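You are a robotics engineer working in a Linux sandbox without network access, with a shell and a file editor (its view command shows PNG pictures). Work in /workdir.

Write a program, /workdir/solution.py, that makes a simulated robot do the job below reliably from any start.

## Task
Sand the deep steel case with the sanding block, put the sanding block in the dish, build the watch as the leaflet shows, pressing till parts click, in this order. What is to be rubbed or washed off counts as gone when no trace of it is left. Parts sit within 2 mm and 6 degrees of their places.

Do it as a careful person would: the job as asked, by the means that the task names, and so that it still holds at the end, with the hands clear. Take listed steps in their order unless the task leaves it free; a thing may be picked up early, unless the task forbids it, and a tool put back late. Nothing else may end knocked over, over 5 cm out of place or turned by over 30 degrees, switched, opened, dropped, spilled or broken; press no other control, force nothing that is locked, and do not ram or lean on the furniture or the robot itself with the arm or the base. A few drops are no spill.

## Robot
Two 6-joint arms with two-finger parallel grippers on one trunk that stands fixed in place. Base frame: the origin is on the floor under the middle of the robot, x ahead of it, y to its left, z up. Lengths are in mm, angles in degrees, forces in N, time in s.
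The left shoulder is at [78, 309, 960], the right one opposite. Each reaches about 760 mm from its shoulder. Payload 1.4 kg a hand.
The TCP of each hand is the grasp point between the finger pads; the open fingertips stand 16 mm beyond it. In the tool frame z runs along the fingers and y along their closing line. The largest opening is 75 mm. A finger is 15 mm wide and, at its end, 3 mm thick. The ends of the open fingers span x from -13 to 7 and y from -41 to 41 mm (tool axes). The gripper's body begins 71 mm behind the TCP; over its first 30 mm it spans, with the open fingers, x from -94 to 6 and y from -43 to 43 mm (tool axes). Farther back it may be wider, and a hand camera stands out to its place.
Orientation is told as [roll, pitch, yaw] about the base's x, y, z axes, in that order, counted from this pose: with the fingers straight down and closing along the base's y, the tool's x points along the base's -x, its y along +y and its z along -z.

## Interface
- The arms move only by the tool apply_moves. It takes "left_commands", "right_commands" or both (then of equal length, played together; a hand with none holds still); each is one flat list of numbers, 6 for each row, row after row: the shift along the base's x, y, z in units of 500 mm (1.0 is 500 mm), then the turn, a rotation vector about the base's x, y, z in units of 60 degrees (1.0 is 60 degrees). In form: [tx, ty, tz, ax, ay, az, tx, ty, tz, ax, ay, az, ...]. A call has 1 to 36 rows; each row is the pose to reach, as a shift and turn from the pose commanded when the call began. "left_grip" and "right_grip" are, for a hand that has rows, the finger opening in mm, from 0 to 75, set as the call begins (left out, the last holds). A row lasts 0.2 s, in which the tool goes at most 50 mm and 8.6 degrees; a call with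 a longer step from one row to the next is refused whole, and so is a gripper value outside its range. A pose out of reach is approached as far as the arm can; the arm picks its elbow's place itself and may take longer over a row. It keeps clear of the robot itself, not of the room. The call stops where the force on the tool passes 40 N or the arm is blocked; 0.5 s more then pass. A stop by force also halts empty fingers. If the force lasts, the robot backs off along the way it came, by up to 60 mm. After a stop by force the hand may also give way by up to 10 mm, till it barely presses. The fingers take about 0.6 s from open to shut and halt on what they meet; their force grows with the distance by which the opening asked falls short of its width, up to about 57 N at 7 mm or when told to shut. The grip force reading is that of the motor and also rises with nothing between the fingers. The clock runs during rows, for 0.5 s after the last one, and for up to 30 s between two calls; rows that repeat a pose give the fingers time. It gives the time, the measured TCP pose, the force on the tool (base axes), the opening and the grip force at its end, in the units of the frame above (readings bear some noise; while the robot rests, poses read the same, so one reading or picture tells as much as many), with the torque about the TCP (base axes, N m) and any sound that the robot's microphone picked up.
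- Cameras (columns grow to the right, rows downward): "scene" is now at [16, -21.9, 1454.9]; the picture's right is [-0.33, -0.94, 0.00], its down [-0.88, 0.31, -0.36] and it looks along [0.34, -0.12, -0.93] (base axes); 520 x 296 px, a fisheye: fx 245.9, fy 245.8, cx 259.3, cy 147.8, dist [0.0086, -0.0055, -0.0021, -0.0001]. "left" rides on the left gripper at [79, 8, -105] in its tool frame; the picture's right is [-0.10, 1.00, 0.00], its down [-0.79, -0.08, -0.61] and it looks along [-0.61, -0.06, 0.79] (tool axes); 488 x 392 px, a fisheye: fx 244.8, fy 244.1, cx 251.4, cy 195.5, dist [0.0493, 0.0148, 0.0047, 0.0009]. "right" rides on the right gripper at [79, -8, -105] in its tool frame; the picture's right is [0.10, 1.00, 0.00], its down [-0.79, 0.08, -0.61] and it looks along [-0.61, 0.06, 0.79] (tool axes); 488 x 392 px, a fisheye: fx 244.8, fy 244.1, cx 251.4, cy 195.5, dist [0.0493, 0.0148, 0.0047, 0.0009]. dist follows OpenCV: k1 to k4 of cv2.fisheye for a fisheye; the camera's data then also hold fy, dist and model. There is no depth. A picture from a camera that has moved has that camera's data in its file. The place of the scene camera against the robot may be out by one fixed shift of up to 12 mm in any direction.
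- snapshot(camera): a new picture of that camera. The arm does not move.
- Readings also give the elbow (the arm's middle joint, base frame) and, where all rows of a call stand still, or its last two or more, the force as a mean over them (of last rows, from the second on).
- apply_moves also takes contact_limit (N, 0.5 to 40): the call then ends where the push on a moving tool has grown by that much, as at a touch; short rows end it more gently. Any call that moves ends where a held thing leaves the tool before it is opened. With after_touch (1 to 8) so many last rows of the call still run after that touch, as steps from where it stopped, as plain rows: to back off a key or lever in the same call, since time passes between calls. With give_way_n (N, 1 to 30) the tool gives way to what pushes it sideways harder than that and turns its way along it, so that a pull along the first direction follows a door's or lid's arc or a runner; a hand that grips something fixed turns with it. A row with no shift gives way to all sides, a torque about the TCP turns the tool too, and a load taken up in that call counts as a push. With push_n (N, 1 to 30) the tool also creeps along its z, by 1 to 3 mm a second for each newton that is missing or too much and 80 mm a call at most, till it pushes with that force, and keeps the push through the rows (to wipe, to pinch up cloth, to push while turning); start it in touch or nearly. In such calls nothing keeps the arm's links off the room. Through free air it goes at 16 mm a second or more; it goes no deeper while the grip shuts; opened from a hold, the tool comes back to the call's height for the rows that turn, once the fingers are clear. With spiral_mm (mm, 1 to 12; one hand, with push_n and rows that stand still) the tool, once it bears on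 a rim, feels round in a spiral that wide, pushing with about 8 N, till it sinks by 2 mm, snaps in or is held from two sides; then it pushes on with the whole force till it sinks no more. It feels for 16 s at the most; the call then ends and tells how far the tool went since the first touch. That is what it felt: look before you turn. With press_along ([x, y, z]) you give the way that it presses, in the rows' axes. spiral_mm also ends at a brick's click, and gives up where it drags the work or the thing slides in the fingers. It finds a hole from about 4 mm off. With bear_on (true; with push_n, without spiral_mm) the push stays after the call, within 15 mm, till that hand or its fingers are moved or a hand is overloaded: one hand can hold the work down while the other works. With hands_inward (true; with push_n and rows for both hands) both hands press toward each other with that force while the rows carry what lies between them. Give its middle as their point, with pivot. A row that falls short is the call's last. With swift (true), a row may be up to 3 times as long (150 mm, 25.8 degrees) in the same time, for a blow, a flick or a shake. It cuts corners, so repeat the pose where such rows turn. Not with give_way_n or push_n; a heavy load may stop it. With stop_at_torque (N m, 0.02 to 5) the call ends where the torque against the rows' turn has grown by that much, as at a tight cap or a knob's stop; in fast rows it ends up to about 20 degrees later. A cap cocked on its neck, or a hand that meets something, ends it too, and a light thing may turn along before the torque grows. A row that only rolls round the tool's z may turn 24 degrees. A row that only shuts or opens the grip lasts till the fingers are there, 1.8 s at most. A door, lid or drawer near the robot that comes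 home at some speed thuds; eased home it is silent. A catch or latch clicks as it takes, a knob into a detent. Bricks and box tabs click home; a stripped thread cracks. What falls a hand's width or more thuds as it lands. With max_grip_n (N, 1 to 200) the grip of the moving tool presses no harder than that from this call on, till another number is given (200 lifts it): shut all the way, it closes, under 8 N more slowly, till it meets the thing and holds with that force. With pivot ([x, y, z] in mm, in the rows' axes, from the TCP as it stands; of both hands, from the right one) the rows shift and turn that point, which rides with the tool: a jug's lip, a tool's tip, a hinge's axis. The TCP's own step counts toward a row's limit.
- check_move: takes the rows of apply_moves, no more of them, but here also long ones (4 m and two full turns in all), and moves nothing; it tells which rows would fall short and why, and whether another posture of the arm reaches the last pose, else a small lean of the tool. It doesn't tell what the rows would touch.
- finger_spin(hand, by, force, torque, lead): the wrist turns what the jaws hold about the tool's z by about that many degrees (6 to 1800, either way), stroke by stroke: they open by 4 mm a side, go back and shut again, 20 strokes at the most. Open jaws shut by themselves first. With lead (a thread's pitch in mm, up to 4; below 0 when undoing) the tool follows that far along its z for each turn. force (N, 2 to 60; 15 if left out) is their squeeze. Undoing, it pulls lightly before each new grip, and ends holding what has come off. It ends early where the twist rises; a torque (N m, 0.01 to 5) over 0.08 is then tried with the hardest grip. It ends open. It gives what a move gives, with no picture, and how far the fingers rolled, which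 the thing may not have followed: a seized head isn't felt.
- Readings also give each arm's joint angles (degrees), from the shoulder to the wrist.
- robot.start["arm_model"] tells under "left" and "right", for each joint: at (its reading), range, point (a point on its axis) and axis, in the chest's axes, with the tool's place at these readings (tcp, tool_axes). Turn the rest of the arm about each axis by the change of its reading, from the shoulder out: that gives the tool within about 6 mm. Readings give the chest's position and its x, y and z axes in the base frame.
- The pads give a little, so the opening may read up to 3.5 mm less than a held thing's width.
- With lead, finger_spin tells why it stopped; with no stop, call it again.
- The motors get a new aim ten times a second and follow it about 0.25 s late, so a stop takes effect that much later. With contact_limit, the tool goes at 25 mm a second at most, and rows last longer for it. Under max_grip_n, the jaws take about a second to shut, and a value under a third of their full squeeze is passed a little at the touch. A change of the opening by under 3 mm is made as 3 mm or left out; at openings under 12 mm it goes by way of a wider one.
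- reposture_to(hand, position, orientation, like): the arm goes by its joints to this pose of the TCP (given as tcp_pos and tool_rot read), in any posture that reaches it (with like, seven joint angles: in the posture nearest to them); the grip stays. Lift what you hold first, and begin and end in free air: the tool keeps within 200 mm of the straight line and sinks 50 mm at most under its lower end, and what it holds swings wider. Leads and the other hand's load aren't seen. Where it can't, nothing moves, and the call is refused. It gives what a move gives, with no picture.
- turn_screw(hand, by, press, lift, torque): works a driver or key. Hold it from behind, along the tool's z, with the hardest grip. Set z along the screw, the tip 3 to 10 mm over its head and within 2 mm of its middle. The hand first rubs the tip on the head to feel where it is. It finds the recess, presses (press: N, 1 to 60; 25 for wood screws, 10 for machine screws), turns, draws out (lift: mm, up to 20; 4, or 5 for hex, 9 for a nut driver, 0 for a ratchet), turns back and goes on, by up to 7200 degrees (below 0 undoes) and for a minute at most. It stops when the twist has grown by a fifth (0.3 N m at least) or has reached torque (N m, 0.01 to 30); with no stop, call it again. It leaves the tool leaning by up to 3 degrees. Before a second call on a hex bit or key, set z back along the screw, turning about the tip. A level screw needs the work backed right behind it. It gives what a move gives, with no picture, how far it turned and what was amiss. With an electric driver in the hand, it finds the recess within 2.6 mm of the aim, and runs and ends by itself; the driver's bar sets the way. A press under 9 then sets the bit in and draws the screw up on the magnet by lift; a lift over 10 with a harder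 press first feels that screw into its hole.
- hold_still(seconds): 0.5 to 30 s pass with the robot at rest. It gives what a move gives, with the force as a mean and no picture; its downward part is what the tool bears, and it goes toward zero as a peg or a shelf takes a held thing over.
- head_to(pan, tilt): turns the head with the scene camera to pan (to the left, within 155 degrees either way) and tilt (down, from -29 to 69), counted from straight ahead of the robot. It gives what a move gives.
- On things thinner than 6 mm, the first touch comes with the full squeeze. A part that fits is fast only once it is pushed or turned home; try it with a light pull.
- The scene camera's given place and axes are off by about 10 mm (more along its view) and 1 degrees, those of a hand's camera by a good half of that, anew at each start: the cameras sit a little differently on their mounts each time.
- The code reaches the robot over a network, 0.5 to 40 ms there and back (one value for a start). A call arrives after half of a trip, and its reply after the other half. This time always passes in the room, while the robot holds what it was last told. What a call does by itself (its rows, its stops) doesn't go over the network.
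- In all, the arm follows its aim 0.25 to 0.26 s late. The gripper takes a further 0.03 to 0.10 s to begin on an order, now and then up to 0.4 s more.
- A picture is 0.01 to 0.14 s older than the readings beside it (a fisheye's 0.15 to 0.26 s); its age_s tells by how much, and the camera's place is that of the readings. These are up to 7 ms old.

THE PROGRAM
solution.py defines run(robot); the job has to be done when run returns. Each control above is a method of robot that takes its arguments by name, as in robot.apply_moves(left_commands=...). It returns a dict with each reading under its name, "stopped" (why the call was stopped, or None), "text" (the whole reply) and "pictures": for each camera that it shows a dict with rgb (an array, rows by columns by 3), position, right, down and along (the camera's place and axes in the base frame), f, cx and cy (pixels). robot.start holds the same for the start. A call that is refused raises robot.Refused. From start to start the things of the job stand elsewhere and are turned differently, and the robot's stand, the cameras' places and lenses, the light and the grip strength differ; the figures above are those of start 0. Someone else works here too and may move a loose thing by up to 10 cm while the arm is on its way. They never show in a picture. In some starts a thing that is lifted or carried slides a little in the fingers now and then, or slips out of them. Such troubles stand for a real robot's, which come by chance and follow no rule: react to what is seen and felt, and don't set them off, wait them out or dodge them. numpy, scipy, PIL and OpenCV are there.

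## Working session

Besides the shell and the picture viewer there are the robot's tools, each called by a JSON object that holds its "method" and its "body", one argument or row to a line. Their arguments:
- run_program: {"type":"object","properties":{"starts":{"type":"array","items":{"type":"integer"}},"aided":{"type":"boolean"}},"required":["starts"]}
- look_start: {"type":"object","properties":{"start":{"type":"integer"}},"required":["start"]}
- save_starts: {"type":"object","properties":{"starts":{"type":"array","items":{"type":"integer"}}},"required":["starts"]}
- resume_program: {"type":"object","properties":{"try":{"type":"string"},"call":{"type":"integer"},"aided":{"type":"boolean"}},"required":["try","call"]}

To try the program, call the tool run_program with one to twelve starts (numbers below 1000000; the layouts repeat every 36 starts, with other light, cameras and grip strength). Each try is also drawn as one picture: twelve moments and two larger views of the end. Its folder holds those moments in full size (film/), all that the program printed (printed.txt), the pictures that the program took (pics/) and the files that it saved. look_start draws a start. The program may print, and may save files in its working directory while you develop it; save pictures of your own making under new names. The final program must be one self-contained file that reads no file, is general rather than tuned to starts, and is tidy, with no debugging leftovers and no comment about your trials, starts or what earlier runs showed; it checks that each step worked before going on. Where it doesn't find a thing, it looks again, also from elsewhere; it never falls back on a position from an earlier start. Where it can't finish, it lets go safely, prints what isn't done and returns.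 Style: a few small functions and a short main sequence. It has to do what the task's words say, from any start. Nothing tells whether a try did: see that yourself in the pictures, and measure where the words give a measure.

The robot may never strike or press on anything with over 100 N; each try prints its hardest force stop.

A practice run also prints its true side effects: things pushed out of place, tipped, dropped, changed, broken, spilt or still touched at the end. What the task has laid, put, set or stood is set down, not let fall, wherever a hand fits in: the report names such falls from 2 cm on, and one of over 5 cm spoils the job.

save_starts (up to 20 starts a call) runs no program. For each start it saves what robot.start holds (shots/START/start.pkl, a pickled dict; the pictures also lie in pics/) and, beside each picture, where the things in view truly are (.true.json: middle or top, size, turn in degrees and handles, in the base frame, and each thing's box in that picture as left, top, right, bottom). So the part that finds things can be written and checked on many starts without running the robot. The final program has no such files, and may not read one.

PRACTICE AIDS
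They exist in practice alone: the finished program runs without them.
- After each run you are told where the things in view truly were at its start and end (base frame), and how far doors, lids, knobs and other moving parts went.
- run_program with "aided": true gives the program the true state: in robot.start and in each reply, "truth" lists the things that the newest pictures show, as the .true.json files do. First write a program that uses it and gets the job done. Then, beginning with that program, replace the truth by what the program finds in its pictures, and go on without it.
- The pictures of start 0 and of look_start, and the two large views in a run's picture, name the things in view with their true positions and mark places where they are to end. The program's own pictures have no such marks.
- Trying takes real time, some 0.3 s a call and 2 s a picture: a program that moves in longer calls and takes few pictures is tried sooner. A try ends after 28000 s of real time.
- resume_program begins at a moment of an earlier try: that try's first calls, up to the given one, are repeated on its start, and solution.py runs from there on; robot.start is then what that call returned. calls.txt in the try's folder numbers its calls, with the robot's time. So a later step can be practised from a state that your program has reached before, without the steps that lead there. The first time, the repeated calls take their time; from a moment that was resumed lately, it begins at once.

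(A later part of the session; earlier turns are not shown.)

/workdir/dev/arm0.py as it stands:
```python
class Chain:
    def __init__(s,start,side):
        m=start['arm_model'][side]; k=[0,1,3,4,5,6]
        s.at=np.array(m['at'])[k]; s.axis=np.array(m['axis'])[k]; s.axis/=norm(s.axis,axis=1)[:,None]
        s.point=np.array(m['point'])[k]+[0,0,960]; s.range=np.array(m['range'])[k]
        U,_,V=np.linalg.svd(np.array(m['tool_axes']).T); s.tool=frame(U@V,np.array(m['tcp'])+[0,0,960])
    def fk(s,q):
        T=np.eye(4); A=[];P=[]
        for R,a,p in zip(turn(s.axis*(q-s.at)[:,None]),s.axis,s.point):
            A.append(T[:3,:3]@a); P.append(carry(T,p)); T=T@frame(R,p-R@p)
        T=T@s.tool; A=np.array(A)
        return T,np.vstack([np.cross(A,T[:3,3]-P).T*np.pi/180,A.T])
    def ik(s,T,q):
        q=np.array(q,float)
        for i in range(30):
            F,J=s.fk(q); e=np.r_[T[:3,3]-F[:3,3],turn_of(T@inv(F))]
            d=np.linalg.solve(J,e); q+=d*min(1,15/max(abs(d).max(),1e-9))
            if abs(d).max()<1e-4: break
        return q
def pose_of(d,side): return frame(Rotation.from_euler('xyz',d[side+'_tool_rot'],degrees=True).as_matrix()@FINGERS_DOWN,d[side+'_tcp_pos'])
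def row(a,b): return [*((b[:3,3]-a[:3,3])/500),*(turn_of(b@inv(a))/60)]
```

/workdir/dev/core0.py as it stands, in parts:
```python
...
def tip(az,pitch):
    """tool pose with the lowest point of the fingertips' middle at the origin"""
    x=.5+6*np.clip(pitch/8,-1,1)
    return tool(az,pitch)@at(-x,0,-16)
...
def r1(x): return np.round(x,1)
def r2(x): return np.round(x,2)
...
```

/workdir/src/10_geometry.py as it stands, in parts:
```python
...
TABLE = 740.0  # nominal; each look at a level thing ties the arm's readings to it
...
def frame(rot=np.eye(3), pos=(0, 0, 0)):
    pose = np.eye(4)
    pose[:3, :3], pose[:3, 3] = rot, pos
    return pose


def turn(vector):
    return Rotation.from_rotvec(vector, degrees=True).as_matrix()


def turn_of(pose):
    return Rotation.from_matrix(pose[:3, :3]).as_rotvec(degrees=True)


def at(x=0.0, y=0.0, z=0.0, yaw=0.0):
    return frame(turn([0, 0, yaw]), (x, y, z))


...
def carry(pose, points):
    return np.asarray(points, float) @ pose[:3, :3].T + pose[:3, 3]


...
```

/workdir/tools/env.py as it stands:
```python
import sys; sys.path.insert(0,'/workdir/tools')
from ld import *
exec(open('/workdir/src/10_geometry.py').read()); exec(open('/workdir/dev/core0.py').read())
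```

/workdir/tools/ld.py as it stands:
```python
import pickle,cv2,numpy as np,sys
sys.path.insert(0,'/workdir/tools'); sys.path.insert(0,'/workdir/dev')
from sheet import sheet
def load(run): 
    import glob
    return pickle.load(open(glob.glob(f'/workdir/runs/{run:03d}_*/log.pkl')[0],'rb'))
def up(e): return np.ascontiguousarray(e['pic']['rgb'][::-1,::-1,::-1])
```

```bash
cd /workdir; echo "exec(open('/workdir/dev/arm0.py').read()); np.set_printoptions(linewidth=200,suppress=True)" >> tools/env.py; cat > dev/an1.py <<'E'
exec(open('/workdir/tools/env.py').read())
def get(run,s):
    D,am=pickle.load(open(f'/workdir/runs/{run}/id.pkl','rb')); C=Chain({'arm_model':am},s); out=[]
    for e in D:
        d=e['d']; jr=np.array(d[s+'_joint angles'])[[0,1,3,4,5,6]]
        q=C.ik(pose_of(d,s),jr); qc=C.ik(e['aim'][s],q); J=C.fk(q)[1]
        tau=J[:3].T@np.array(d[s+'_wrist_force'])*180/np.pi/1000+J[3:].T@np.array(d[s+'_moment'])
        out.append((e['tag'],q,qc,jr,tau,pose_of(d,s)[:3,3]-e['aim'][s][:3,3]))
    return out
if __name__=='__main__':
  O=get(sys.argv[1],sys.argv[2]); c0=O[0][2]; print(c0)
  for t,q,qc,jr,tau,e in O:
    if t in sys.argv[3:]: print(f'{t:7s}',' '.join(f'{x:5.2f}' for x in qc-c0),'|',' '.join(f'{x:5.2f}' for x in q-qc),'|',' '.join(f'{x:5.2f}' for x in tau),'|',r1(e))
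E
python3 dev/an1.py 009_start24 left go ramp jump slow dither dither2 rest
```

```text
[  8.44348172  22.93313553 107.19215386  39.89070561  89.72539509  -1.5229206 ]
go       0.00  0.00  0.00  0.00  0.00  0.00 |  0.17 -0.13 -0.52  0.64  0.23  0.16 |  0.34  0.15  0.59  0.47 -0.12  0.07 | [ 0.6 -0.6  2.8]
ramp     0.00  0.00  0.00 -0.00  0.00  0.00 |  0.15 -0.02 -0.59  0.70  0.23  0.15 |  0.12 -0.47 -0.40 -0.08 -0.05  0.02 | [ 0.6 -0.5  2.4]
ramp     0.08  0.08  0.08  0.20  0.20  0.30 |  0.04 -0.11 -0.16  0.11  0.03 -0.18 |  0.01 -0.23 -0.55 -0.32 -0.03  0.02 | [ 0.7 -0.2  1.3]
ramp     0.16  0.16  0.16  0.40  0.40  0.60 | -0.14 -0.21 -0.13  0.12 -0.22 -0.19 |  0.13 -0.07 -0.04  0.00 -0.05  0.02 | [0.8 0.2 1.7]
ramp     0.24  0.24  0.24  0.60  0.60  0.90 |  0.04 -0.15 -0.24  0.20 -0.02  0.06 | -0.16  0.24  0.60  0.41  0.09 -0.07 | [ 0.9 -0.5  1.8]
ramp     0.32  0.32  0.32  0.80  0.80  1.20 | -0.09 -0.21  0.10 -0.23 -0.21 -0.19 | -0.13 -0.05  0.14  0.13  0.06  0.01 | [ 0.8 -0.1  0.8]
ramp     0.40  0.40  0.40  1.00  1.00  1.50 | -0.14 -0.17 -0.02 -0.02 -0.16 -0.17 | -0.07 -0.40 -0.40 -0.10 -0.03  0.01 | [0.6 0.4 1. ]
ramp     0.48  0.48  0.48  1.20  1.20  1.80 | -0.08 -0.02 -0.11 -0.04 -0.15 -0.42 | -0.43 -0.02  0.10  0.10  0.20 -0.09 | [0.9 0.2 0.5]
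ramp     0.56  0.56  0.56  1.40  1.40  2.10 | -0.17 -0.07 -0.03 -0.02 -0.10 -0.34 | -0.52 -0.14 -0.10 -0.04  0.22 -0.02 | [0.5 0.9 0.5]
ramp     0.64  0.64  0.64  1.60  1.60  2.40 | -0.23 -0.15  0.04  0.04 -0.15 -0.22 |  0.06 -0.02 -0.87 -0.73 -0.04  0.04 | [0.1 1.1 0.7]
ramp     0.72  0.72  0.72  1.80  1.80  2.70 | -0.07 -0.19  0.43 -0.47 -0.23 -0.38 |  0.14  0.05  0.19  0.15 -0.05 -0.03 | [-0.3  0.1 -0.6]
ramp     0.80  0.80  0.80  2.00  2.00  3.00 | -0.04 -0.15  0.05  0.03 -0.08 -0.17 | -0.03  0.13  0.31  0.17  0.01 -0.04 | [-0.1  0.1  0.6]
ramp     0.72  0.72  0.72  1.80  1.80  2.70 | -0.00 -0.01 -0.03  0.24  0.13  0.19 | -0.04 -0.07 -0.21 -0.12  0.06  0.00 | [-0.7  0.4  0.3]
ramp     0.64  0.64  0.64  1.60  1.60  2.40 |  0.08  0.02  0.14 -0.12  0.09  0.09 | -0.14 -0.18 -0.47 -0.30  0.08 -0.01 | [-0.4 -0.2 -0.6]
ramp     0.56  0.56  0.56  1.40  1.40  2.10 |  0.01  0.15 -0.21  0.25  0.19  0.34 |  0.04 -0.02  0.30  0.29  0.00  0.01 | [-0.1  0.2 -0. ]
ramp     0.48  0.48  0.48  1.20  1.20  1.80 |  0.11  0.20 -0.09  0.03  0.16  0.36 |  0.09  0.25  0.01 -0.15 -0.06  0.04 | [-0.1 -0.5 -0.8]
ramp     0.40  0.40  0.40  1.00  1.00  1.50 |  0.09  0.20  0.00  0.10  0.09  0.17 | -0.03 -0.17 -0.68 -0.49  0.03  0.03 | [-0.9 -0.3 -1.1]
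ramp     0.32  0.32  0.32  0.80  0.80  1.20 | -0.08  0.23  0.12  0.10 -0.10 -0.17 |  0.05  0.16  0.06 -0.06 -0.04  0.02 | [-1.6  0.5 -1.7]
ramp     0.24  0.24  0.24  0.60  0.60  0.90 |  0.13  0.24 -0.05  0.12 -0.02  0.05 | -0.19 -0.30 -1.63 -1.22  0.08 -0.07 | [-0.8 -0.8 -1.1]
ramp     0.16  0.16  0.16  0.40  0.40  0.60 |  0.09  0.28  0.08  0.01 -0.09 -0.06 |  0.12 -0.43 -1.14 -0.72 -0.06  0.01 | [-1.2 -0.6 -1.9]
ramp     0.08  0.08  0.08  0.20  0.20  0.30 |  0.20  0.36 -0.44  0.61  0.12  0.27 |  0.34 -0.01 -0.68 -0.56 -0.18  0.06 | [-0.8 -1.  -0.3]
ramp     0.00  0.00 -0.00 -0.00  0.00  0.00 |  0.07  0.32 -0.07  0.04  0.02  0.07 |  0.35  0.33  0.69  0.41 -0.19  0.10 | [-0.5 -0.4 -1.6]
ramp    -0.08 -0.08 -0.08 -0.20 -0.20 -0.30 |  0.10  0.32 -0.20  0.24  0.10  0.32 |  0.43 -0.32 -1.27 -0.89 -0.16  0.08 | [-0.5 -0.5 -1.1]
ramp    -0.16 -0.16 -0.16 -0.40 -0.40 -0.60 |  0.19  0.24 -0.07  0.15  0.22  0.24 |  0.04 -0.11 -0.55 -0.40 -0.01  0.01 | [-0.8 -0.6 -1.1]
ramp    -0.24 -0.24 -0.24 -0.60 -0.60 -0.90 |  0.11  0.35 -0.06  0.30  0.04  0.09 |  0.36  0.18  0.01 -0.10 -0.20  0.10 | [-1.7 -0.4 -1.8]
ramp    -0.32 -0.32 -0.32 -0.80 -0.80 -1.20 |  0.02  0.14  0.15 -0.13  0.21  0.42 |  0.33 -0.13 -0.47 -0.34 -0.14  0.07 | [-0.6  0.3 -1.4]
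ramp    -0.40 -0.40 -0.40 -1.00 -1.00 -1.50 | -0.09  0.17  0.23 -0.06 -0.02  0.14 | -0.37 -0.04 -0.24 -0.18  0.22 -0.05 | [-1.5  0.6 -1.9]
ramp    -0.48 -0.48 -0.48 -1.20 -1.20 -1.80 | -0.08  0.28  0.02  0.22 -0.10  0.08 |  0.14  0.34  0.30  0.05 -0.08 -0.00 | [-1.6  0.4 -1.8]
ramp    -0.56 -0.56 -0.56 -1.40 -1.40 -2.10 | -0.07  0.08  0.31 -0.18 -0.04 -0.07 |  0.20  0.43  0.47  0.15 -0.11  0.01 | [-1.2  0.5 -1.7]
ramp    -0.64 -0.64 -0.64 -1.60 -1.60 -2.40 | -0.01  0.03  0.27 -0.22 -0.10  0.12 | -0.16 -0.03 -0.23 -0.17  0.10 -0.02 | [-0.8 -0.2 -1.2]
ramp    -0.72 -0.72 -0.72 -1.80 -1.80 -2.70 |  0.13  0.22  0.17 -0.04  0.12  0.09 |  0.09 -0.01 -0.13 -0.11 -0.04  0.01 | [-1.3 -0.3 -2. ]
ramp    -0.80 -0.80 -0.80 -2.00 -2.00 -3.00 |  0.12  0.26  0.10 -0.04  0.09  0.41 |  0.09  0.23  0.45  0.25 -0.04  0.01 | [-1.  -0.7 -2. ]
ramp    -0.72 -0.72 -0.72 -1.80 -1.80 -2.70 | -0.01  0.22 -0.02 -0.14 -0.11  0.06 | -0.05 -0.07 -0.12 -0.05 -0.00  0.03 | [ 0.3 -0.3 -1.2]
ramp    -0.64 -0.64 -0.64 -1.60 -1.60 -2.40 | -0.07  0.18  0.00 -0.20 -0.16 -0.13 |  0.12 -0.62 -1.36 -0.79 -0.07  0.04 | [ 0.5  0.  -1. ]
ramp    -0.56 -0.56 -0.56 -1.40 -1.40 -2.10 | -0.08  0.14  0.01 -0.04 -0.25 -0.07 | -0.02  0.63  1.11  0.59  0.02  0.00 | [-0.2 -0.2 -0.9]
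ramp    -0.48 -0.48 -0.48 -1.20 -1.20 -1.80 |  0.03  0.00  0.02 -0.30 -0.03 -0.29 | -0.06  0.09 -0.26 -0.26  0.03 -0.01 | [ 1.1 -0.2 -0.1]
ramp    -0.40 -0.40 -0.40 -1.00 -1.00 -1.50 | -0.18 -0.05 -0.01 -0.17 -0.35 -0.33 |  0.11 -0.39 -0.31 -0.05 -0.00 -0.01 | [0.9 0.2 0.4]
ramp    -0.32 -0.32 -0.32 -0.80 -0.80 -1.20 | -0.05 -0.14 -0.03 -0.04 -0.10 -0.04 |  0.04 -0.13 -0.21 -0.12 -0.07  0.02 | [ 0.7 -0.   1. ]
ramp    -0.24 -0.24 -0.24 -0.60 -0.60 -0.90 | -0.17 -0.21  0.26 -0.15 -0.01  0.01 | -0.18  0.11  0.49  0.37  0.08 -0.05 | [-0.4  1.1  0.2]
ramp    -0.16 -0.16 -0.16 -0.40 -0.40 -0.60 | -0.07 -0.25  0.15 -0.36 -0.19 -0.21 |  0.21 -0.19 -0.21 -0.06 -0.12  0.02 | [ 1.1 -0.1  0.9]
ramp    -0.08 -0.08 -0.08 -0.20 -0.20 -0.30 | -0.05 -0.26  0.06 -0.24 -0.08 -0.02 | -0.23 -0.04  0.03  0.05  0.07 -0.06 | [ 1.1 -0.1  1.2]
ramp     0.00  0.00  0.00 -0.00  0.00  0.00 | -0.03 -0.26  0.20 -0.13 -0.11 -0.03 |  0.15  0.07  0.62  0.50 -0.08 -0.02 | [-0.2 -0.1  0.7]
jump     0.16 -0.28 -0.55 -1.45  0.94  1.86 | -0.12 -0.02  0.25 -0.16 -0.27 -0.34 | -0.06  0.22  0.55  0.34  0.03 -0.02 | [-0.8  0.3 -0.9]
jump     0.13  0.28  0.05  1.31  0.95 -2.24 | -0.09  0.06 -0.12 -0.13 -0.13  0.09 |  0.05  0.21  0.94  0.68 -0.09  0.00 | [ 1.2 -0.1  0.1]
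jump     0.43 -0.56  0.28 -0.97  1.09  0.19 | -0.15  0.41 -0.21  0.22  0.00 -0.10 |  0.01 -0.39 -1.08 -0.71  0.00 -0.02 | [-0.3  1.1 -1.6]
jump    -0.24 -0.09 -0.57 -1.13  0.51  0.66 | -0.05  0.04 -0.07  0.40 -0.09 -0.35 |  0.32  0.87  1.99  1.21 -0.17  0.01 | [-1.3  0.5 -0. ]
jump     0.14 -0.14  0.60  1.44  0.56  0.68 | -0.26 -0.02  0.14 -0.13 -0.15 -0.31 | -0.32  0.42  0.69  0.32  0.16 -0.06 | [-0.1  1.3 -0.4]
jump     0.23 -0.13 -0.44  0.66  0.08 -0.85 | -0.24 -0.03  0.10  0.13  0.09  0.05 |  0.09  0.33  0.46  0.19 -0.08  0.01 | [-0.9  1.8 -0.2]
jump    -0.02  0.47  0.52 -0.43  0.21 -0.80 | -0.17 -0.37  0.15 -0.15 -0.06 -0.08 |  0.10 -0.07  0.33  0.31 -0.04  0.01 | [0.6 0.9 1.5]
jump     0.11 -0.19 -0.13  1.17 -0.82  0.55 | -0.07  0.24  0.08  0.04  0.20 -0.22 | -0.05  0.21  0.01 -0.12  0.05 -0.02 | [-1.   1.3 -1.7]
jump    -0.50  0.40  0.34 -0.78  1.13 -1.99 | -0.03 -0.29  0.12  0.25 -0.28 -0.01 | -0.04 -0.07  0.21  0.21  0.03  0.04 | [-1.3 -0.5  1.2]
jump    -0.20 -0.42 -0.06  0.89 -0.81 -2.02 | -0.24 -0.04  0.49 -0.42  0.05 -0.19 | -0.28  0.07 -0.24 -0.26  0.16 -0.02 | [-0.9  1.9 -1.7]
jump    -0.11 -0.36 -0.49  0.24 -0.60  0.77 | -0.13 -0.15  0.62 -0.15  0.08 -0.32 | -0.19  0.30  0.42  0.17  0.10 -0.04 | [-2.7  1.7 -1.6]
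jump    -0.36  0.53 -0.16 -1.18  0.39  1.92 | -0.10 -0.26  0.07  0.40 -0.24 -0.50 |  0.06 -0.08  0.31  0.32 -0.06  0.01 | [-1.6  0.5  1.2]
jump    -0.07  0.55 -0.00 -0.22  0.36  2.23 | -0.07 -0.10 -0.16  0.24  0.09 -0.20 | -0.46 -0.32 -0.02  0.23  0.21 -0.16 | [0.3 0.8 1.2]
jump     0.54 -0.05  0.31 -0.01  0.09  1.29 | -0.16  0.34 -0.15  0.05  0.19  0.27 | -0.13  0.07 -0.69 -0.64  0.07  0.00 | [ 0.2  1.3 -1.4]
jump    -0.10  0.28  0.25  1.30 -1.16  1.03 | -0.14  0.03 -0.02 -0.03  0.04 -0.09 |  0.44  0.91  1.59  0.80 -0.23  0.15 | [ 0.3  1.  -0.1]
jump     0.51  0.56 -0.58  1.09  1.44  2.06 | -0.13 -0.19  0.21 -0.28 -0.20 -0.10 | -0.35 -0.08 -0.00  0.05  0.20 -0.08 | [0.3 0.2 0.3]
jump    -0.42  0.57  0.47  0.97 -0.06 -1.20 |  0.07 -0.06 -0.04  0.00  0.05  0.06 |  0.41 -0.02  0.11  0.10 -0.19  0.04 | [ 0.3 -0.4  0.5]
jump     0.36  0.51 -0.28  0.12 -0.17  1.94 | -0.21  0.07 -0.05  0.13 -0.01 -0.12 | -0.15  0.18  0.42  0.25  0.09 -0.02 | [-0.2  1.4 -0.2]
jump    -0.55  0.28  0.14 -1.41  0.66 -2.18 |  0.16  0.29 -0.18  0.03  0.05  0.23 |  0.03 -0.32 -0.38 -0.16 -0.02  0.02 | [ 0.2 -1.1 -1. ]
jump     0.31  0.02  0.51 -1.30  1.02 -1.95 | -0.38  0.48 -0.32 -0.04 -0.32 -0.08 |  0.04 -0.03 -0.37 -0.32 -0.02  0.01 | [ 1.4  1.2 -1.5]
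slow    -0.25 -0.11  0.75  0.25 -0.96 -1.55 |  0.04  0.08  0.20 -0.33  0.29  0.35 |  0.16 -0.01 -0.28 -0.24 -0.06  0.02 | [ 0.   0.4 -1.2]
slow     0.62 -0.44 -0.60 -0.85  0.34  0.32 | -0.08  0.13  0.05  0.20 -0.16 -0.18 |  0.14 -0.03  0.00  0.04 -0.05 -0.02 | [-1.4  0.4 -1. ]
slow     0.50  0.10 -0.34 -0.35  1.27  0.76 | -0.00 -0.36  0.12 -0.09 -0.17 -0.08 |  0.23 -0.48 -0.67 -0.31 -0.11 -0.01 | [ 0.3 -0.4  1.6]
slow     0.73 -0.21  0.08  0.38  1.39 -2.13 | -0.04  0.01 -0.10 -0.06  0.17  0.15 |  0.19 -0.19 -0.78 -0.56 -0.12  0.08 | [0.9 0.5 0.3]
slow    -0.15  0.66 -0.73  1.29 -0.34  1.98 |  0.00  0.03 -0.17  0.12  0.05 -0.15 |  0.15  0.32  0.06 -0.12 -0.08  0.05 | [0.5 0.2 0.5]
slow    -0.78 -0.22 -0.67  0.61 -0.90  1.22 |  0.17  0.19  0.08 -0.10  0.08  0.34 |  0.13 -0.04  0.01  0.04 -0.01  0.06 | [-0.6 -1.  -1.4]
slow     0.71 -0.60  0.58 -1.76 -0.48 -0.42 | -0.22  0.21  0.01  0.08 -0.34  0.03 | -0.54 -0.20 -0.61 -0.39  0.22 -0.01 | [-0.7  0.4 -1.3]
slow    -0.02  0.76  0.44 -0.76 -0.92  2.18 |  0.04 -0.38  0.38 -0.35  0.04 -0.38 |  0.06 -0.09  0.18  0.19 -0.02 -0.00 | [-0.1  0.2  0.7]
slow     0.61  0.02 -0.25  1.98 -0.74 -1.90 | -0.08  0.22 -0.02  0.00 -0.12  0.44 |  0.05  0.12  0.11 -0.02 -0.01  0.04 | [-0.3 -0.1 -1.1]
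slow     0.61  0.50  0.27  1.83  1.70  1.49 | -0.04 -0.27  0.07 -0.21 -0.37 -0.24 | -0.25  0.10  0.17  0.11  0.12 -0.08 | [ 0.9 -0.8  1.2]
slow     0.58 -0.40 -0.57  0.68  0.86 -2.00 |  0.08  0.24  0.02 -0.12  0.15  0.38 |  0.09  0.10 -0.41 -0.40 -0.08  0.01 | [-0.1 -0.4 -1.4]
slow    -0.17  0.66  0.10  0.31 -1.22  0.16 |  0.07 -0.54  0.35 -0.15  0.14 -0.16 |  0.00  0.14  0.29  0.16  0.01 -0.00 | [-0.4  0.2  1.7]
slow     0.04 -0.66  0.77  0.29 -1.97  1.64 | -0.04  0.25  0.08 -0.23  0.12 -0.26 | -0.02 -0.02 -0.51 -0.42 -0.02 -0.01 | [ 0.1  0.8 -1.7]
slow     0.77  0.14 -0.29 -1.25  0.69 -1.83 | -0.11  0.07 -0.17  0.17 -0.35  0.23 | -0.29  0.21 -0.63 -0.66  0.13 -0.05 | [ 0.1 -0.5  0.2]
slow     0.12  0.16  0.74 -1.71 -0.00  1.46 |  0.07 -0.00  0.17 -0.16  0.04 -0.09 |  0.02  0.18  0.15  0.03 -0.00 -0.05 | [-0.4 -0.2 -0.6]
slow    -0.52 -0.18 -0.70  0.90 -1.65 -0.63 |  0.01  0.18  0.45 -0.41  0.19  0.23 |  0.13  0.40  0.11 -0.14 -0.05  0.07 | [-1.3  0.5 -2.8]
dither   0.45 -0.03  0.50  0.80  1.25 -1.68 | -0.00 -0.03  0.01 -0.01 -0.05  0.13 | -0.21 -0.10 -0.01  0.00  0.13  0.02 | [-0.  -0.2  0.1]
dither  -0.51 -0.52  0.44  0.40 -0.01 -1.51 | -0.13 -0.09  0.06  0.11 -0.12  0.09 |  0.21  0.59  1.75  1.11 -0.13  0.14 | [-0.6  0.5  0.3]
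dither   0.21 -0.22  0.25 -0.12  0.02  1.30 | -0.03  0.10  0.16 -0.19 -0.02 -0.14 | -0.11 -0.33 -0.19  0.02  0.06 -0.00 | [-0.4  0.3 -1.2]
dither  -0.49  0.09 -0.36  0.92 -0.03  2.20 | -0.10 -0.00  0.42 -0.28 -0.21 -0.12 |  0.03  0.28  0.39  0.15 -0.01  0.09 | [-1.4  0.3 -1.6]
dither  -0.38  0.56  0.36 -0.06  0.94  0.46 |  0.15 -0.04 -0.03  0.09  0.07  0.10 |  0.29  0.64  1.20  0.63 -0.14  0.02 | [-0.2 -0.7  0.4]
dither   0.19  0.50 -0.52  1.00 -0.35 -0.79 | -0.04  0.02 -0.04  0.06 -0.15 -0.06 | -0.02  0.34 -0.24 -0.38  0.02 -0.01 | [-0.1 -0.1  0.1]
dither   0.59  0.34 -0.02 -0.23  1.13 -1.86 |  0.04  0.09  0.04 -0.09 -0.03  0.12 | -0.20  0.04 -0.06 -0.06  0.06  0.02 | [-0.1 -0.4 -0.7]
dither   0.25  0.35  0.36 -0.53  0.89 -1.24 | -0.19 -0.04  0.30 -0.16 -0.24 -0.29 | -0.21 -0.25 -0.26 -0.09  0.08 -0.03 | [-1.   0.8 -0.9]
dither  -0.17 -0.10  0.05 -1.16 -0.28 -2.25 |  0.14 -0.02  0.25 -0.21  0.01  0.07 | -0.23 -0.09 -0.26 -0.18  0.12 -0.05 | [-0.7 -0.8 -0.9]
dither   0.29  0.42 -0.43  0.61  0.96  2.17 |  0.09 -0.10  0.32 -0.22  0.01 -0.02 | -0.26 -0.14 -0.45 -0.31  0.11 -0.08 | [-0.9 -0.3 -0.7]
dither   0.41 -0.09  0.58  1.42  0.01  1.14 | -0.01 -0.21  0.38 -0.28  0.09 -0.05 |  0.03  0.03  0.24  0.20 -0.01  0.01 | [-0.7  0.5 -0.3]
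dither   0.50 -0.03  0.44  0.60 -0.62  1.20 | -0.08  0.11  0.00 -0.02 -0.09 -0.20 |  0.15 -0.18 -0.28 -0.15 -0.09  0.01 | [-0.1  0.4 -0.6]
dither2  0.08 -0.49 -0.13 -1.28 -0.07 -0.32 | -0.01 -0.03  0.19 -0.16 -0.07 -0.08 | -0.22 -0.05  0.06  0.09  0.10 -0.04 | [-0.4 -0.  -0.6]
dither2 -0.09  0.10 -0.45  1.30  0.55  1.46 | -0.07 -0.03 -0.12  0.10 -0.08  0.06 |  0.14  0.08  0.32  0.23 -0.05  0.03 | [0.4 0.1 0.7]
dither2  0.48  0.10 -0.55  0.63  0.21  1.47 | -0.04  0.01  0.18  0.01 -0.12  0.14 | -0.06  0.08  0.12  0.04  0.01 -0.04 | [-1.3 -0.  -0.8]
dither2  0.04  0.38  0.60 -0.45 -0.99 -0.49 | -0.09  0.28 -0.33  0.26  0.02 -0.06 |  0.05  0.07  0.05  0.03 -0.05  0.06 | [ 0.5  0.5 -0.3]
dither2  0.30 -0.07  0.11 -1.12  0.68 -0.99 | -0.07 -0.01  0.12 -0.05 -0.19  0.05 | -0.14  0.35  0.64  0.34  0.03  0.04 | [-0.5 -0.1 -0.4]
dither2 -0.37  0.44  0.08 -0.05  1.20 -1.86 | -0.17 -0.06  0.11  0.02 -0.22 -0.15 | -0.01  0.08 -0.12 -0.17 -0.03  0.06 | [-0.6  0.6 -0.1]
dither2  0.24 -0.21 -0.39  0.52 -0.41 -0.77 | -0.03  0.00 -0.05  0.14 -0.01  0.08 |  0.01  0.05  0.37  0.28 -0.04 -0.01 | [-0.3  0.1  0.2]
dither2  0.53 -0.36  0.01 -1.43 -1.01  1.73 | -0.09  0.11 -0.06  0.22 -0.10 -0.11 | -0.08  0.24  0.19 -0.00  0.05  0.01 | [-0.7  0.5 -0.4]
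dither2  0.35  0.07 -0.33  0.17 -1.46  0.96 | -0.04  0.15 -0.07  0.13  0.02 -0.07 | -0.20  0.44  0.58  0.24  0.09 -0.05 | [-0.3  0.4 -0.6]
dither2  0.26  0.18  0.13 -1.28 -0.76  0.33 | -0.09  0.17 -0.15  0.17 -0.07  0.13 | -0.13 -0.15  0.36  0.40  0.08 -0.01 | [-0.1  0.3 -0.4]
dither2 -0.13  0.59  0.51 -1.04  0.27  0.88 | -0.02  0.09  0.10  0.05  0.13  0.25 | -0.05  0.39  0.64  0.33 -0.02 -0.02 | [-1.   0.5 -0.9]
dither2 -0.44 -0.22  0.26  1.20 -0.47 -1.17 | -0.15  0.11 -0.08 -0.05  0.01 -0.10 |  0.11 -0.25 -0.64 -0.41 -0.07  0.03 | [ 0.6  0.9 -0.3]
rest    -0.44 -0.22  0.26  1.20 -0.47 -1.17 | -0.15  0.11 -0.04 -0.08  0.01 -0.10 | -0.11 -0.09 -0.37 -0.29  0.04 -0.03 | [ 0.5  0.9 -0.4]
rest    -0.44 -0.22  0.26  1.20 -0.47 -1.17 | -0.15  0.11 -0.04 -0.08  0.01 -0.10 |  0.18  0.20 -0.01 -0.10 -0.09 -0.01 | [ 0.5  0.9 -0.4]
rest    -0.44 -0.22  0.26  1.20 -0.47 -1.17 | -0.15  0.11 -0.04 -0.08  0.01 -0.10 | -0.08 -0.21 -0.43 -0.22  0.04 -0.02 | [ 0.5  0.9 -0.4]
rest    -0.44 -0.22  0.26  1.20 -0.47 -1.17 | -0.15  0.11 -0.04 -0.08  0.01 -0.10 | -0.34  0.13 -0.38 -0.42  0.15 -0.02 | [ 0.5  0.9 -0.4]
```

```bash
cd /workdir; cat > dev/an2.py <<'E'
exec(open('/workdir/dev/an1.py').read().split("if __name__")[0])
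for run in ('009_start24','009_start3'):
  for s in ('left','right'):
    O=get(run,s); print(run,s)
    print(' ik-jr',r2(np.mean([q-jr for t,q,qc,jr,tau,e in O],0)),r2(np.std([q-jr for t,q,qc,jr,tau,e in O],0)))
    for tag in ('ramp','jump','slow','dither','dither2'):
        I=[i for i,o in enumerate(O) if o[0]==tag]
        dev=np.array([O[i][3]-O[i][2] for i in I]); sg=np.array([np.sign(O[i][2]-O[i-1][3])*(abs(O[i][2]-O[i-1][3])>.3) for i in I])
        b=[(np.linalg.lstsq(np.c_[np.ones(len(I)),sg[:,j]],dev[:,j],rcond=None)[0]) for j in range(6)]
        res=dev-np.array([b[j][0]+b[j][1]*sg[:,j] for j in range(6)]).T
        print(f' {tag:8s} mean',r2(dev.mean(0)),'sd',r2(dev.std(0)),'lag',r2([x[1] for x in b]),'res',r2(res.std(0)),'xyz',r2(np.mean([O[i][5] for i in I],0)),r2(np.std([O[i][5] for i in I],0)))
E
python3 dev/an2.py; python3 - <<'E'
exec(open('/workdir/tools/env.py').read())
for e in load(5)[1:8]:
    p=e['pic']; print(p['position'],p['right'],p['along']); A=np.array([p['right'],p['down'],p['along']]).T
    m=inv(e['read'])@frame(A,p['position']); print(r2(m[:3,3]),r2(turn_of(m)))
E
```

```text
009_start24 left
 ik-jr [-0.01  0.    0.01 -0.   -0.01  0.01] [0.04 0.04 0.05 0.06 0.04 0.05]
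 ramp     mean [-0.    0.05 -0.    0.01 -0.03 -0.  ] sd [0.1  0.18 0.18 0.22 0.14 0.21] lag [ 0.   -0.22 -0.18 -0.11 -0.11 -0.16] res [0.1  0.14 0.17 0.2  0.12 0.15] xyz [-0.18 -0.03 -0.32] [0.85 0.47 1.2 ]
 jump     mean [-0.12  0.02  0.02  0.02 -0.04 -0.13] sd [0.12 0.22 0.23 0.23 0.17 0.21] lag [-0.1  -0.24 -0.14 -0.13 -0.09 -0.19] res [0.09 0.15 0.19 0.19 0.16 0.13] xyz [-0.31  0.76 -0.31] [0.97 0.79 1.05]
 slow     mean [-0.01 -0.01  0.09 -0.1  -0.03  0.  ] sd [0.09 0.23 0.17 0.18 0.2  0.26] lag [-0.09 -0.2   0.03 -0.08 -0.16 -0.18] res [0.06 0.13 0.17 0.17 0.14 0.18] xyz [-0.17 -0.   -0.41] [0.65 0.5  1.27]
 dither   mean [-0.01 -0.01  0.13 -0.09 -0.04 -0.04] sd [0.09 0.08 0.15 0.12 0.1  0.1 ] lag [ 0.07  0.04 -0.04 -0.05  0.04 -0.06] res [0.08 0.08 0.15 0.11 0.1  0.08] xyz [-0.51  0.01 -0.52] [0.41 0.5  0.6 ]
 dither2  mean [-0.06  0.05 -0.01  0.03 -0.04 -0.  ] sd [0.05 0.11 0.16 0.12 0.11 0.12] lag [ 0.02  0.03 -0.07 -0.01 -0.04  0.06] res [0.05 0.11 0.15 0.12 0.11 0.11] xyz [-0.3   0.31 -0.33] [0.55 0.29 0.41]
009_start24 right
 ik-jr [-0.    0.   -0.02  0.01 -0.   -0.02] [0.04 0.05 0.07 0.06 0.05 0.05]
 ramp     mean [ 0.03  0.14 -0.05  0.1   0.01  0.07] sd [0.11 0.24 0.34 0.33 0.17 0.23] lag [ 0.   -0.4  -0.12 -0.18 -0.11 -0.2 ] res [0.11 0.14 0.33 0.3  0.15 0.13] xyz [-0.41  0.02 -0.92] [0.96 0.61 1.62]
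 jump     mean [ 0.03  0.09 -0.11  0.19  0.11  0.03] sd [0.12 0.23 0.33 0.27 0.16 0.22] lag [-0.13 -0.27 -0.12 -0.08 -0.12 -0.18] res [0.07 0.12 0.31 0.26 0.13 0.14] xyz [-0.26 -0.19 -0.46] [0.91 1.15 2.5 ]
 slow     mean [ 0.01  0.11 -0.09  0.05  0.07 -0.02] sd [0.12 0.25 0.24 0.2  0.2  0.24] lag [-0.11 -0.23 -0.08 -0.14 -0.17 -0.21] res [0.07 0.14 0.23 0.15 0.12 0.13] xyz [ 0.04 -0.03 -0.54] [0.82 0.89 2.28]
 dither   mean [-0.06  0.11 -0.09  0.08 -0.01 -0.01] sd [0.04 0.1  0.23 0.21 0.13 0.1 ] lag [-0.03 -0.05  0.15  0.05 -0.04  0.05] res [0.03 0.09 0.2  0.2  0.12 0.09] xyz [ 0.28 -0.36 -0.33] [0.4  0.42 1.13]
 dither2  mean [-0.    0.04 -0.17  0.13  0.07  0.09] sd [0.05 0.07 0.24 0.18 0.12 0.09] lag [-0.02  0.04 -0.05 -0.    0.02  0.  ] res [0.05 0.07 0.24 0.18 0.12 0.09] xyz [ 0.4  -0.02  0.45] [0.57 0.3  0.89]
009_start3 left
 ik-jr [ 0.01  0.01 -0.01 -0.    0.01  0.  ] [0.04 0.04 0.06 0.05 0.04 0.05]
 ramp     mean [ 0.03  0.05 -0.03  0.02  0.06  0.01] sd [0.14 0.19 0.15 0.16 0.25 0.21] lag [-0.19 -0.22 -0.13 -0.03 -0.23 -0.15] res [0.12 0.16 0.14 0.16 0.17 0.16] xyz [ 0.1  -0.16 -0.13] [1.13 0.48 1.2 ]
 jump     mean [ 0.04 -0.07  0.09 -0.02  0.05  0.04] sd [0.15 0.21 0.16 0.22 0.21 0.17] lag [-0.15 -0.25 -0.08 -0.15 -0.18 -0.15] res [0.1  0.13 0.14 0.17 0.15 0.11] xyz [-0.39 -0.04 -0.02] [0.87 0.75 1.36]
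 slow     mean [ 0.01  0.03  0.04 -0.01  0.01 -0.07] sd [0.11 0.23 0.14 0.18 0.18 0.23] lag [-0.11 -0.26 -0.1  -0.06 -0.18 -0.16] res [0.06 0.07 0.11 0.17 0.1  0.16] xyz [-0.33  0.08 -0.44] [0.85 0.43 1.31]
 dither   mean [-0.02  0.01  0.11 -0.16  0.   -0.02] sd [0.06 0.07 0.09 0.12 0.14 0.12] lag [-0.01 -0.02 -0.02 -0.1   0.03  0.06] res [0.06 0.07 0.09 0.08 0.13 0.1 ] xyz [ 0.01  0.13 -0.53] [0.32 0.51 0.4 ]
 dither2  mean [-0.05  0.04  0.03 -0.05 -0.01  0.04] sd [0.04 0.05 0.1  0.15 0.08 0.1 ] lag [ 0.   -0.01 -0.   -0.02 -0.05 -0.01] res [0.04 0.05 0.1  0.14 0.06 0.1 ] xyz [ 0.05  0.14 -0.31] [0.38 0.23 0.36]
009_start3 right
 ik-jr [ 0.    0.01  0.   -0.01 -0.01 -0.01] [0.03 0.05 0.08 0.07 0.04 0.04]
 ramp     mean [ 0.04 -0.02  0.04  0.04  0.1   0.09] sd [0.12 0.24 0.28 0.29 0.19 0.19] lag [-0.16 -0.28 -0.13 -0.12 -0.17 -0.17] res [0.11 0.16 0.27 0.28 0.15 0.13] xyz [-0.34  0.08 -0.13] [0.81 0.56 1.68]
 jump     mean [ 0.02 -0.01  0.03  0.04  0.03  0.05] sd [0.14 0.27 0.2  0.21 0.15 0.19] lag [-0.17 -0.35 -0.11 -0.09 -0.15 -0.16] res [0.08 0.12 0.18 0.2  0.1  0.12] xyz [-0.34 -0.01 -0.18] [1.07 1.36 2.68]
 slow     mean [ 0.06  0.06 -0.01  0.1   0.18  0.04] sd [0.14 0.31 0.24 0.24 0.28 0.23] lag [-0.15 -0.33 -0.05 -0.1  -0.29 -0.11] res [0.05 0.17 0.23 0.22 0.14 0.2 ] xyz [-0.53 -0.05 -0.71] [0.77 0.91 2.41]
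 dither   mean [ 0.01  0.08  0.   -0.01  0.02 -0.  ] sd [0.04 0.05 0.24 0.23 0.13 0.12] lag [ 0.01  0.04 -0.11  0.05  0.02  0.  ] res [0.04 0.04 0.22 0.22 0.13 0.12] xyz [-0.18 -0.04 -0.8 ] [0.46 0.37 0.96]
 dither2  mean [ 0.01  0.16 -0.26  0.28  0.06  0.06] sd [0.09 0.06 0.33 0.31 0.07 0.11] lag [-0.   -0.01  0.05  0.13 -0.03  0.03] res [0.09 0.06 0.33 0.29 0.07 0.11] xyz [-0.09  0.04 -0.15] [0.6  0.6  0.97]
[391.2 140.1 895.9] [ 0.4503  0.8928 -0.0099] [ 0.6552 -0.3379 -0.6757]
[  78.47    7.96 -104.92] [-28.5  -31.39  91.87]
[389.4 141.4 893.4] [ 0.4544  0.8907 -0.0074] [ 0.6594 -0.3419 -0.6695]
[  78.78    8.42 -105.  ] [-28.49 -31.37  91.84]
[388.4 140.7 893.5] [ 0.449   0.8934 -0.0085] [ 0.6635 -0.3398 -0.6666]
[  78.7     8.   -105.11] [-28.43 -31.47  91.84]
[388.8 143.4 894.1] [ 0.4547  0.8907 -0.0057] [ 0.6654 -0.344  -0.6625]
[  78.58    8.63 -105.16] [-28.4  -31.39  91.85]
[386.9 141.7 892.4] [0.4489 0.8936 0.0007] [ 0.6715 -0.3368 -0.66  ]
[  78.57    7.96 -104.82] [-28.47 -31.36  91.86]
[386.8 141.2 892.8] [ 0.4535  0.8913 -0.0002] [ 0.6731 -0.3426 -0.6555]
[  78.54    8.21 -104.74] [-28.52 -31.38  91.83]
[385.2 139.6 891. ] [0.4555 0.8902 0.0051] [ 0.6795 -0.344  -0.6481]
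[  79.03    7.87 -104.91] [-28.47 -31.4   91.81]
```

```bash
cd /workdir; cat > dev/e8.py <<'E'
def run(robot):
    import pickle
    s='left'; C=Chain(robot.start,s); aim=[pose_of(robot.start,s)]; D=[]
    def go(path,tag,**kw):
        d=robot.apply_moves(**{s+'_commands':[float(x) for T in path for x in row(aim[0],T)]},**kw)
        aim[0]=path[-1]
        D.append(dict(tag=tag,aim={s:aim[0]},d={k:v for k,v in d.items() if k not in('pictures','truth')}))
        print(tag,d['clock'],d['left_tcp_pos'],d['left_tool_rot'],d['left_wrist_force'],d['left_moment'],d['stopped'],[l for l in d['text'].split('\n') if not l.startswith(('left_','right_','chest','head','clock'))])
        return d
    def lin(a,b,n): return [frame(turn(turn_of(b@inv(a))*i/n)@a[:3,:3],a[:3,3]+(b[:3,3]-a[:3,3])*i/n) for i in range(1,n+1)]
    K=np.array([80,80,80,10,10,10.])
    for G in (at(400,160,TABLE)@tip(-20,10),at(520,200,TABLE)@tip(-10,30)):
        go(lin(aim[0],at(0,0,100)@G,12),'go',left_grip=0)
        go(lin(aim[0],at(0,0,20)@G,5),'go')
        for k in range(20):
            d=go([at(0,0,-2)@aim[0]],'down')
            if pose_of(d,s)[2,3]-aim[0][2,3]>4: break
        P=pose_of(d,s); q=C.ik(P,np.array(d['left_joint angles'])[[0,1,3,4,5,6]]); J=C.fk(q)[1]
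        tipp=carry(P,[6.5,0,16])-P[:3,3]
        def cmd(F):
            F=np.array(F,float); tau=J[:3].T@F*.18/np.pi+J[3:].T@np.cross(tipp/1000,F); return C.fk(q+np.degrees(tau/K))[0]
        for F in ((0,0,-2),(0,0,-5),(0,0,-10),(3,0,-10),(-3,0,-10),(0,3,-10),(0,-3,-10),(0,0,-10),(0,0,-15),(0,0,-20),(0,0,-25),(0,0,-10),(0,0,-2)):
            T=cmd(F); print(F,r1(T[:3,3]-P[:3,3]),r1(turn_of(T@inv(P))))
            d=go(lin(aim[0],T,5)+[T]*3,'press')
            if d['stopped']: break
        go(lin(aim[0],at(0,0,100)@G,8),'go')
    pickle.dump((D,robot.start['arm_model']),open('id.pkl','wb'))
E
cat src/10_geometry.py dev/core0.py dev/arm0.py dev/e8.py > solution.py
```

```text
(no output)
```

{"method": "run_program", "body": {
  "starts": [24],
  "aided": true
}}

```text
start 24: the program ran to its end; ended at 87 s after 58 calls; force stops 0; side effects: none; picture: runs/010_start24/film.png
truly, at the start (base frame, mm): sanding block middle [349.0, 115.0, 751.0], turned -127.0 degrees; deep steel case middle [472.0, 100.0, 768.0], turned -90.0 degrees; dish top [480.0, -125.0, 744.0], turned -90.0 degrees; movement ring middle [416.0, 302.0, 759.0], turned -120.0 degrees; dial movement middle [381.0, 241.0, 760.0], turned 170.0 degrees; domed watch glass middle [367.0, 330.0, 759.0], turned -120.0 degrees; fluted bezel middle [332.0, 269.0, 760.0], turned -120.0 degrees; buckle strap middle [321.0, -181.0, 742.0], turned 14.0 degrees; tail strap middle [347.0, -25.0, 759.0], turned -92.0 degrees; strap rest middle [325.0, -25.0, 748.0], turned -92.0 degrees; watch parts board middle [374.0, 285.0, 749.0], turned -120.0 degrees; dish middle [480.0, -125.0, 747.0], turned -90.0 degrees; watch leaflet middle [655.0, 77.0, 873.0], turned -94.0 degrees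; red tin middle [390.0, -345.0, 752.0], turned -80.0 degrees
truly, at the end (base frame, mm): sanding block middle [349.0, 115.0, 751.0], turned -127.0 degrees; deep steel case middle [472.0, 100.0, 768.0], turned -90.0 degrees; dish top [480.0, -125.0, 744.0], turned -90.0 degrees; movement ring middle [416.0, 302.0, 759.0], turned -120.0 degrees; dial movement middle [381.0, 241.0, 760.0], turned 170.0 degrees; domed watch glass middle [367.0, 330.0, 759.0], turned -120.0 degrees; fluted bezel middle [332.0, 269.0, 760.0], turned -120.0 degrees; buckle strap middle [321.0, -181.0, 742.0], turned 14.0 degrees; tail strap middle [347.0, -25.0, 759.0], turned -92.0 degrees; watch leaflet middle [655.0, 77.0, 873.0], turned -94.0 degrees; watch parts board middle [374.0, 285.0, 749.0], turned -120.0 degrees; strap rest middle [325.0, -25.0, 748.0], turned -92.0 degrees; dish middle [480.0, -125.0, 747.0], turned -90.0 degrees; red tin middle [390.0, -345.0, 752.0], turned -80.0 degrees
0.0]"]
(0, 0, -10) [-45.7   9.8 -37.7] [ 2.1  9.9 -0. ]
press 63.5 [517.4, 200.3, 755.1] [0.1, -29.9, -10.4] [-0.6, 0.4, 9.1] [0.0, -0.07, 0.01] None ["left joints allow a turn about the tool's z of: [120.0, -120.0]"]
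(3, 0, -10) [-20.    7.9 -27. ] [1.5 4.4 0.3]
press 65.6 [518.5, 200.9, 755.6] [0.2, -30.1, -10.3] [-2.7, -0.1, 9.3] [-0.03, 0.04, -0.01] None ["left joints allow a turn about the tool's z of: [120.0, -120.0]"]
(-3, 0, -10) [-71.9  12.  -46. ] [ 2.6 15.3 -0.4]
press 67.7 [514.8, 199.4, 754.3] [0.1, -29.4, -10.6] [1.5, -0.1, 9.6] [0.02, -0.11, 0.01] None ["left joints allow a turn about the tool's z of: [120.0, -120.0]"]
(0, 3, -10) [-48.1  27.5 -39.4] [ 5.3 10.4  1.4]
press 69.8 [517.3, 202.7, 754.9] [0.5, -29.8, -10.4] [-0.6, -3.6, 9.7] [-0.04, -0.02, -0.01] None ["left joints allow a turn about the tool's z of: [120.0, -120.0]"]
(0, -3, -10) [-44.   -7.9 -35.4] [-1.2  9.4 -1.6]
press 72.0 [516.8, 197.2, 755.3] [-0.5, -30.0, -10.5] [0.4, 2.8, 10.2] [0.1, -0.08, 0.0] None ["left joints allow a turn about the tool's z of: [120.0, -120.0]"]
(0, 0, -10) [-45.7   9.8 -37.7] [ 2.1  9.9 -0. ]
press 74.1 [517.4, 200.1, 755.1] [0.0, -30.0, -10.4] [-0.4, 0.1, 8.0] [-0.06, 0.0, 0.0] None ["left joints allow a turn about the tool's z of: [120.0, -120.0]"]
(0, 0, -15) [-69.9  15.  -53.4] [ 3.1 14.8 -0.1]
press 76.2 [515.5, 200.5, 753.9] [0.2, -29.5, -10.4] [-0.3, -0.6, 13.6] [-0.07, -0.02, 0.0] None ["left joints allow a turn about the tool's z of: [120.0, -120.0]"]
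(0, 0, -20) [-94.7  20.3 -67. ] [ 4.1 19.7 -0.1]
press 78.3 [514.5, 200.8, 752.6] [0.2, -29.0, -10.4] [0.6, 0.1, 18.6] [-0.01, -0.04, 0.02] None ["left joints allow a turn about the tool's z of: [120.0, -120.0]"]
(0, 0, -25) [-119.9   25.7  -78.5] [ 5.2 24.7 -0.1]
press 80.4 [511.5, 201.7, 750.1] [0.2, -28.4, -10.5] [1.1, 0.1, 22.8] [-0.02, -0.09, 0.0] None ["left joints allow a turn about the tool's z of: [120.0, -120.0]"]
(0, 0, -10) [-45.7   9.8 -37.7] [ 2.1  9.9 -0. ]
press 82.6 [517.0, 199.3, 755.2] [0.2, -29.8, -10.5] [-0.5, 1.4, 9.6] [0.02, 0.0, -0.02] None ["left joints allow a turn about the tool's z of: [120.0, -120.0]"]
(0, 0, -2) [-8.8  1.9 -8.2] [ 0.4  2.  -0. ]
press 84.7 [518.0, 200.4, 756.7] [0.1, -30.0, -10.3] [-2.4, 0.2, 2.9] [0.02, -0.03, 0.02] None ["left joints allow a turn about the tool's z of: [120.0, -120.0]"]
go 86.8 [517.3, 201.2, 854.3] [0.0, -29.9, -10.0] [6.2, -1.6, -1.8] [-0.01, 0.0, 0.03] None ["left joints allow a turn about the tool's z of: [120.0, -120.0]"]
```

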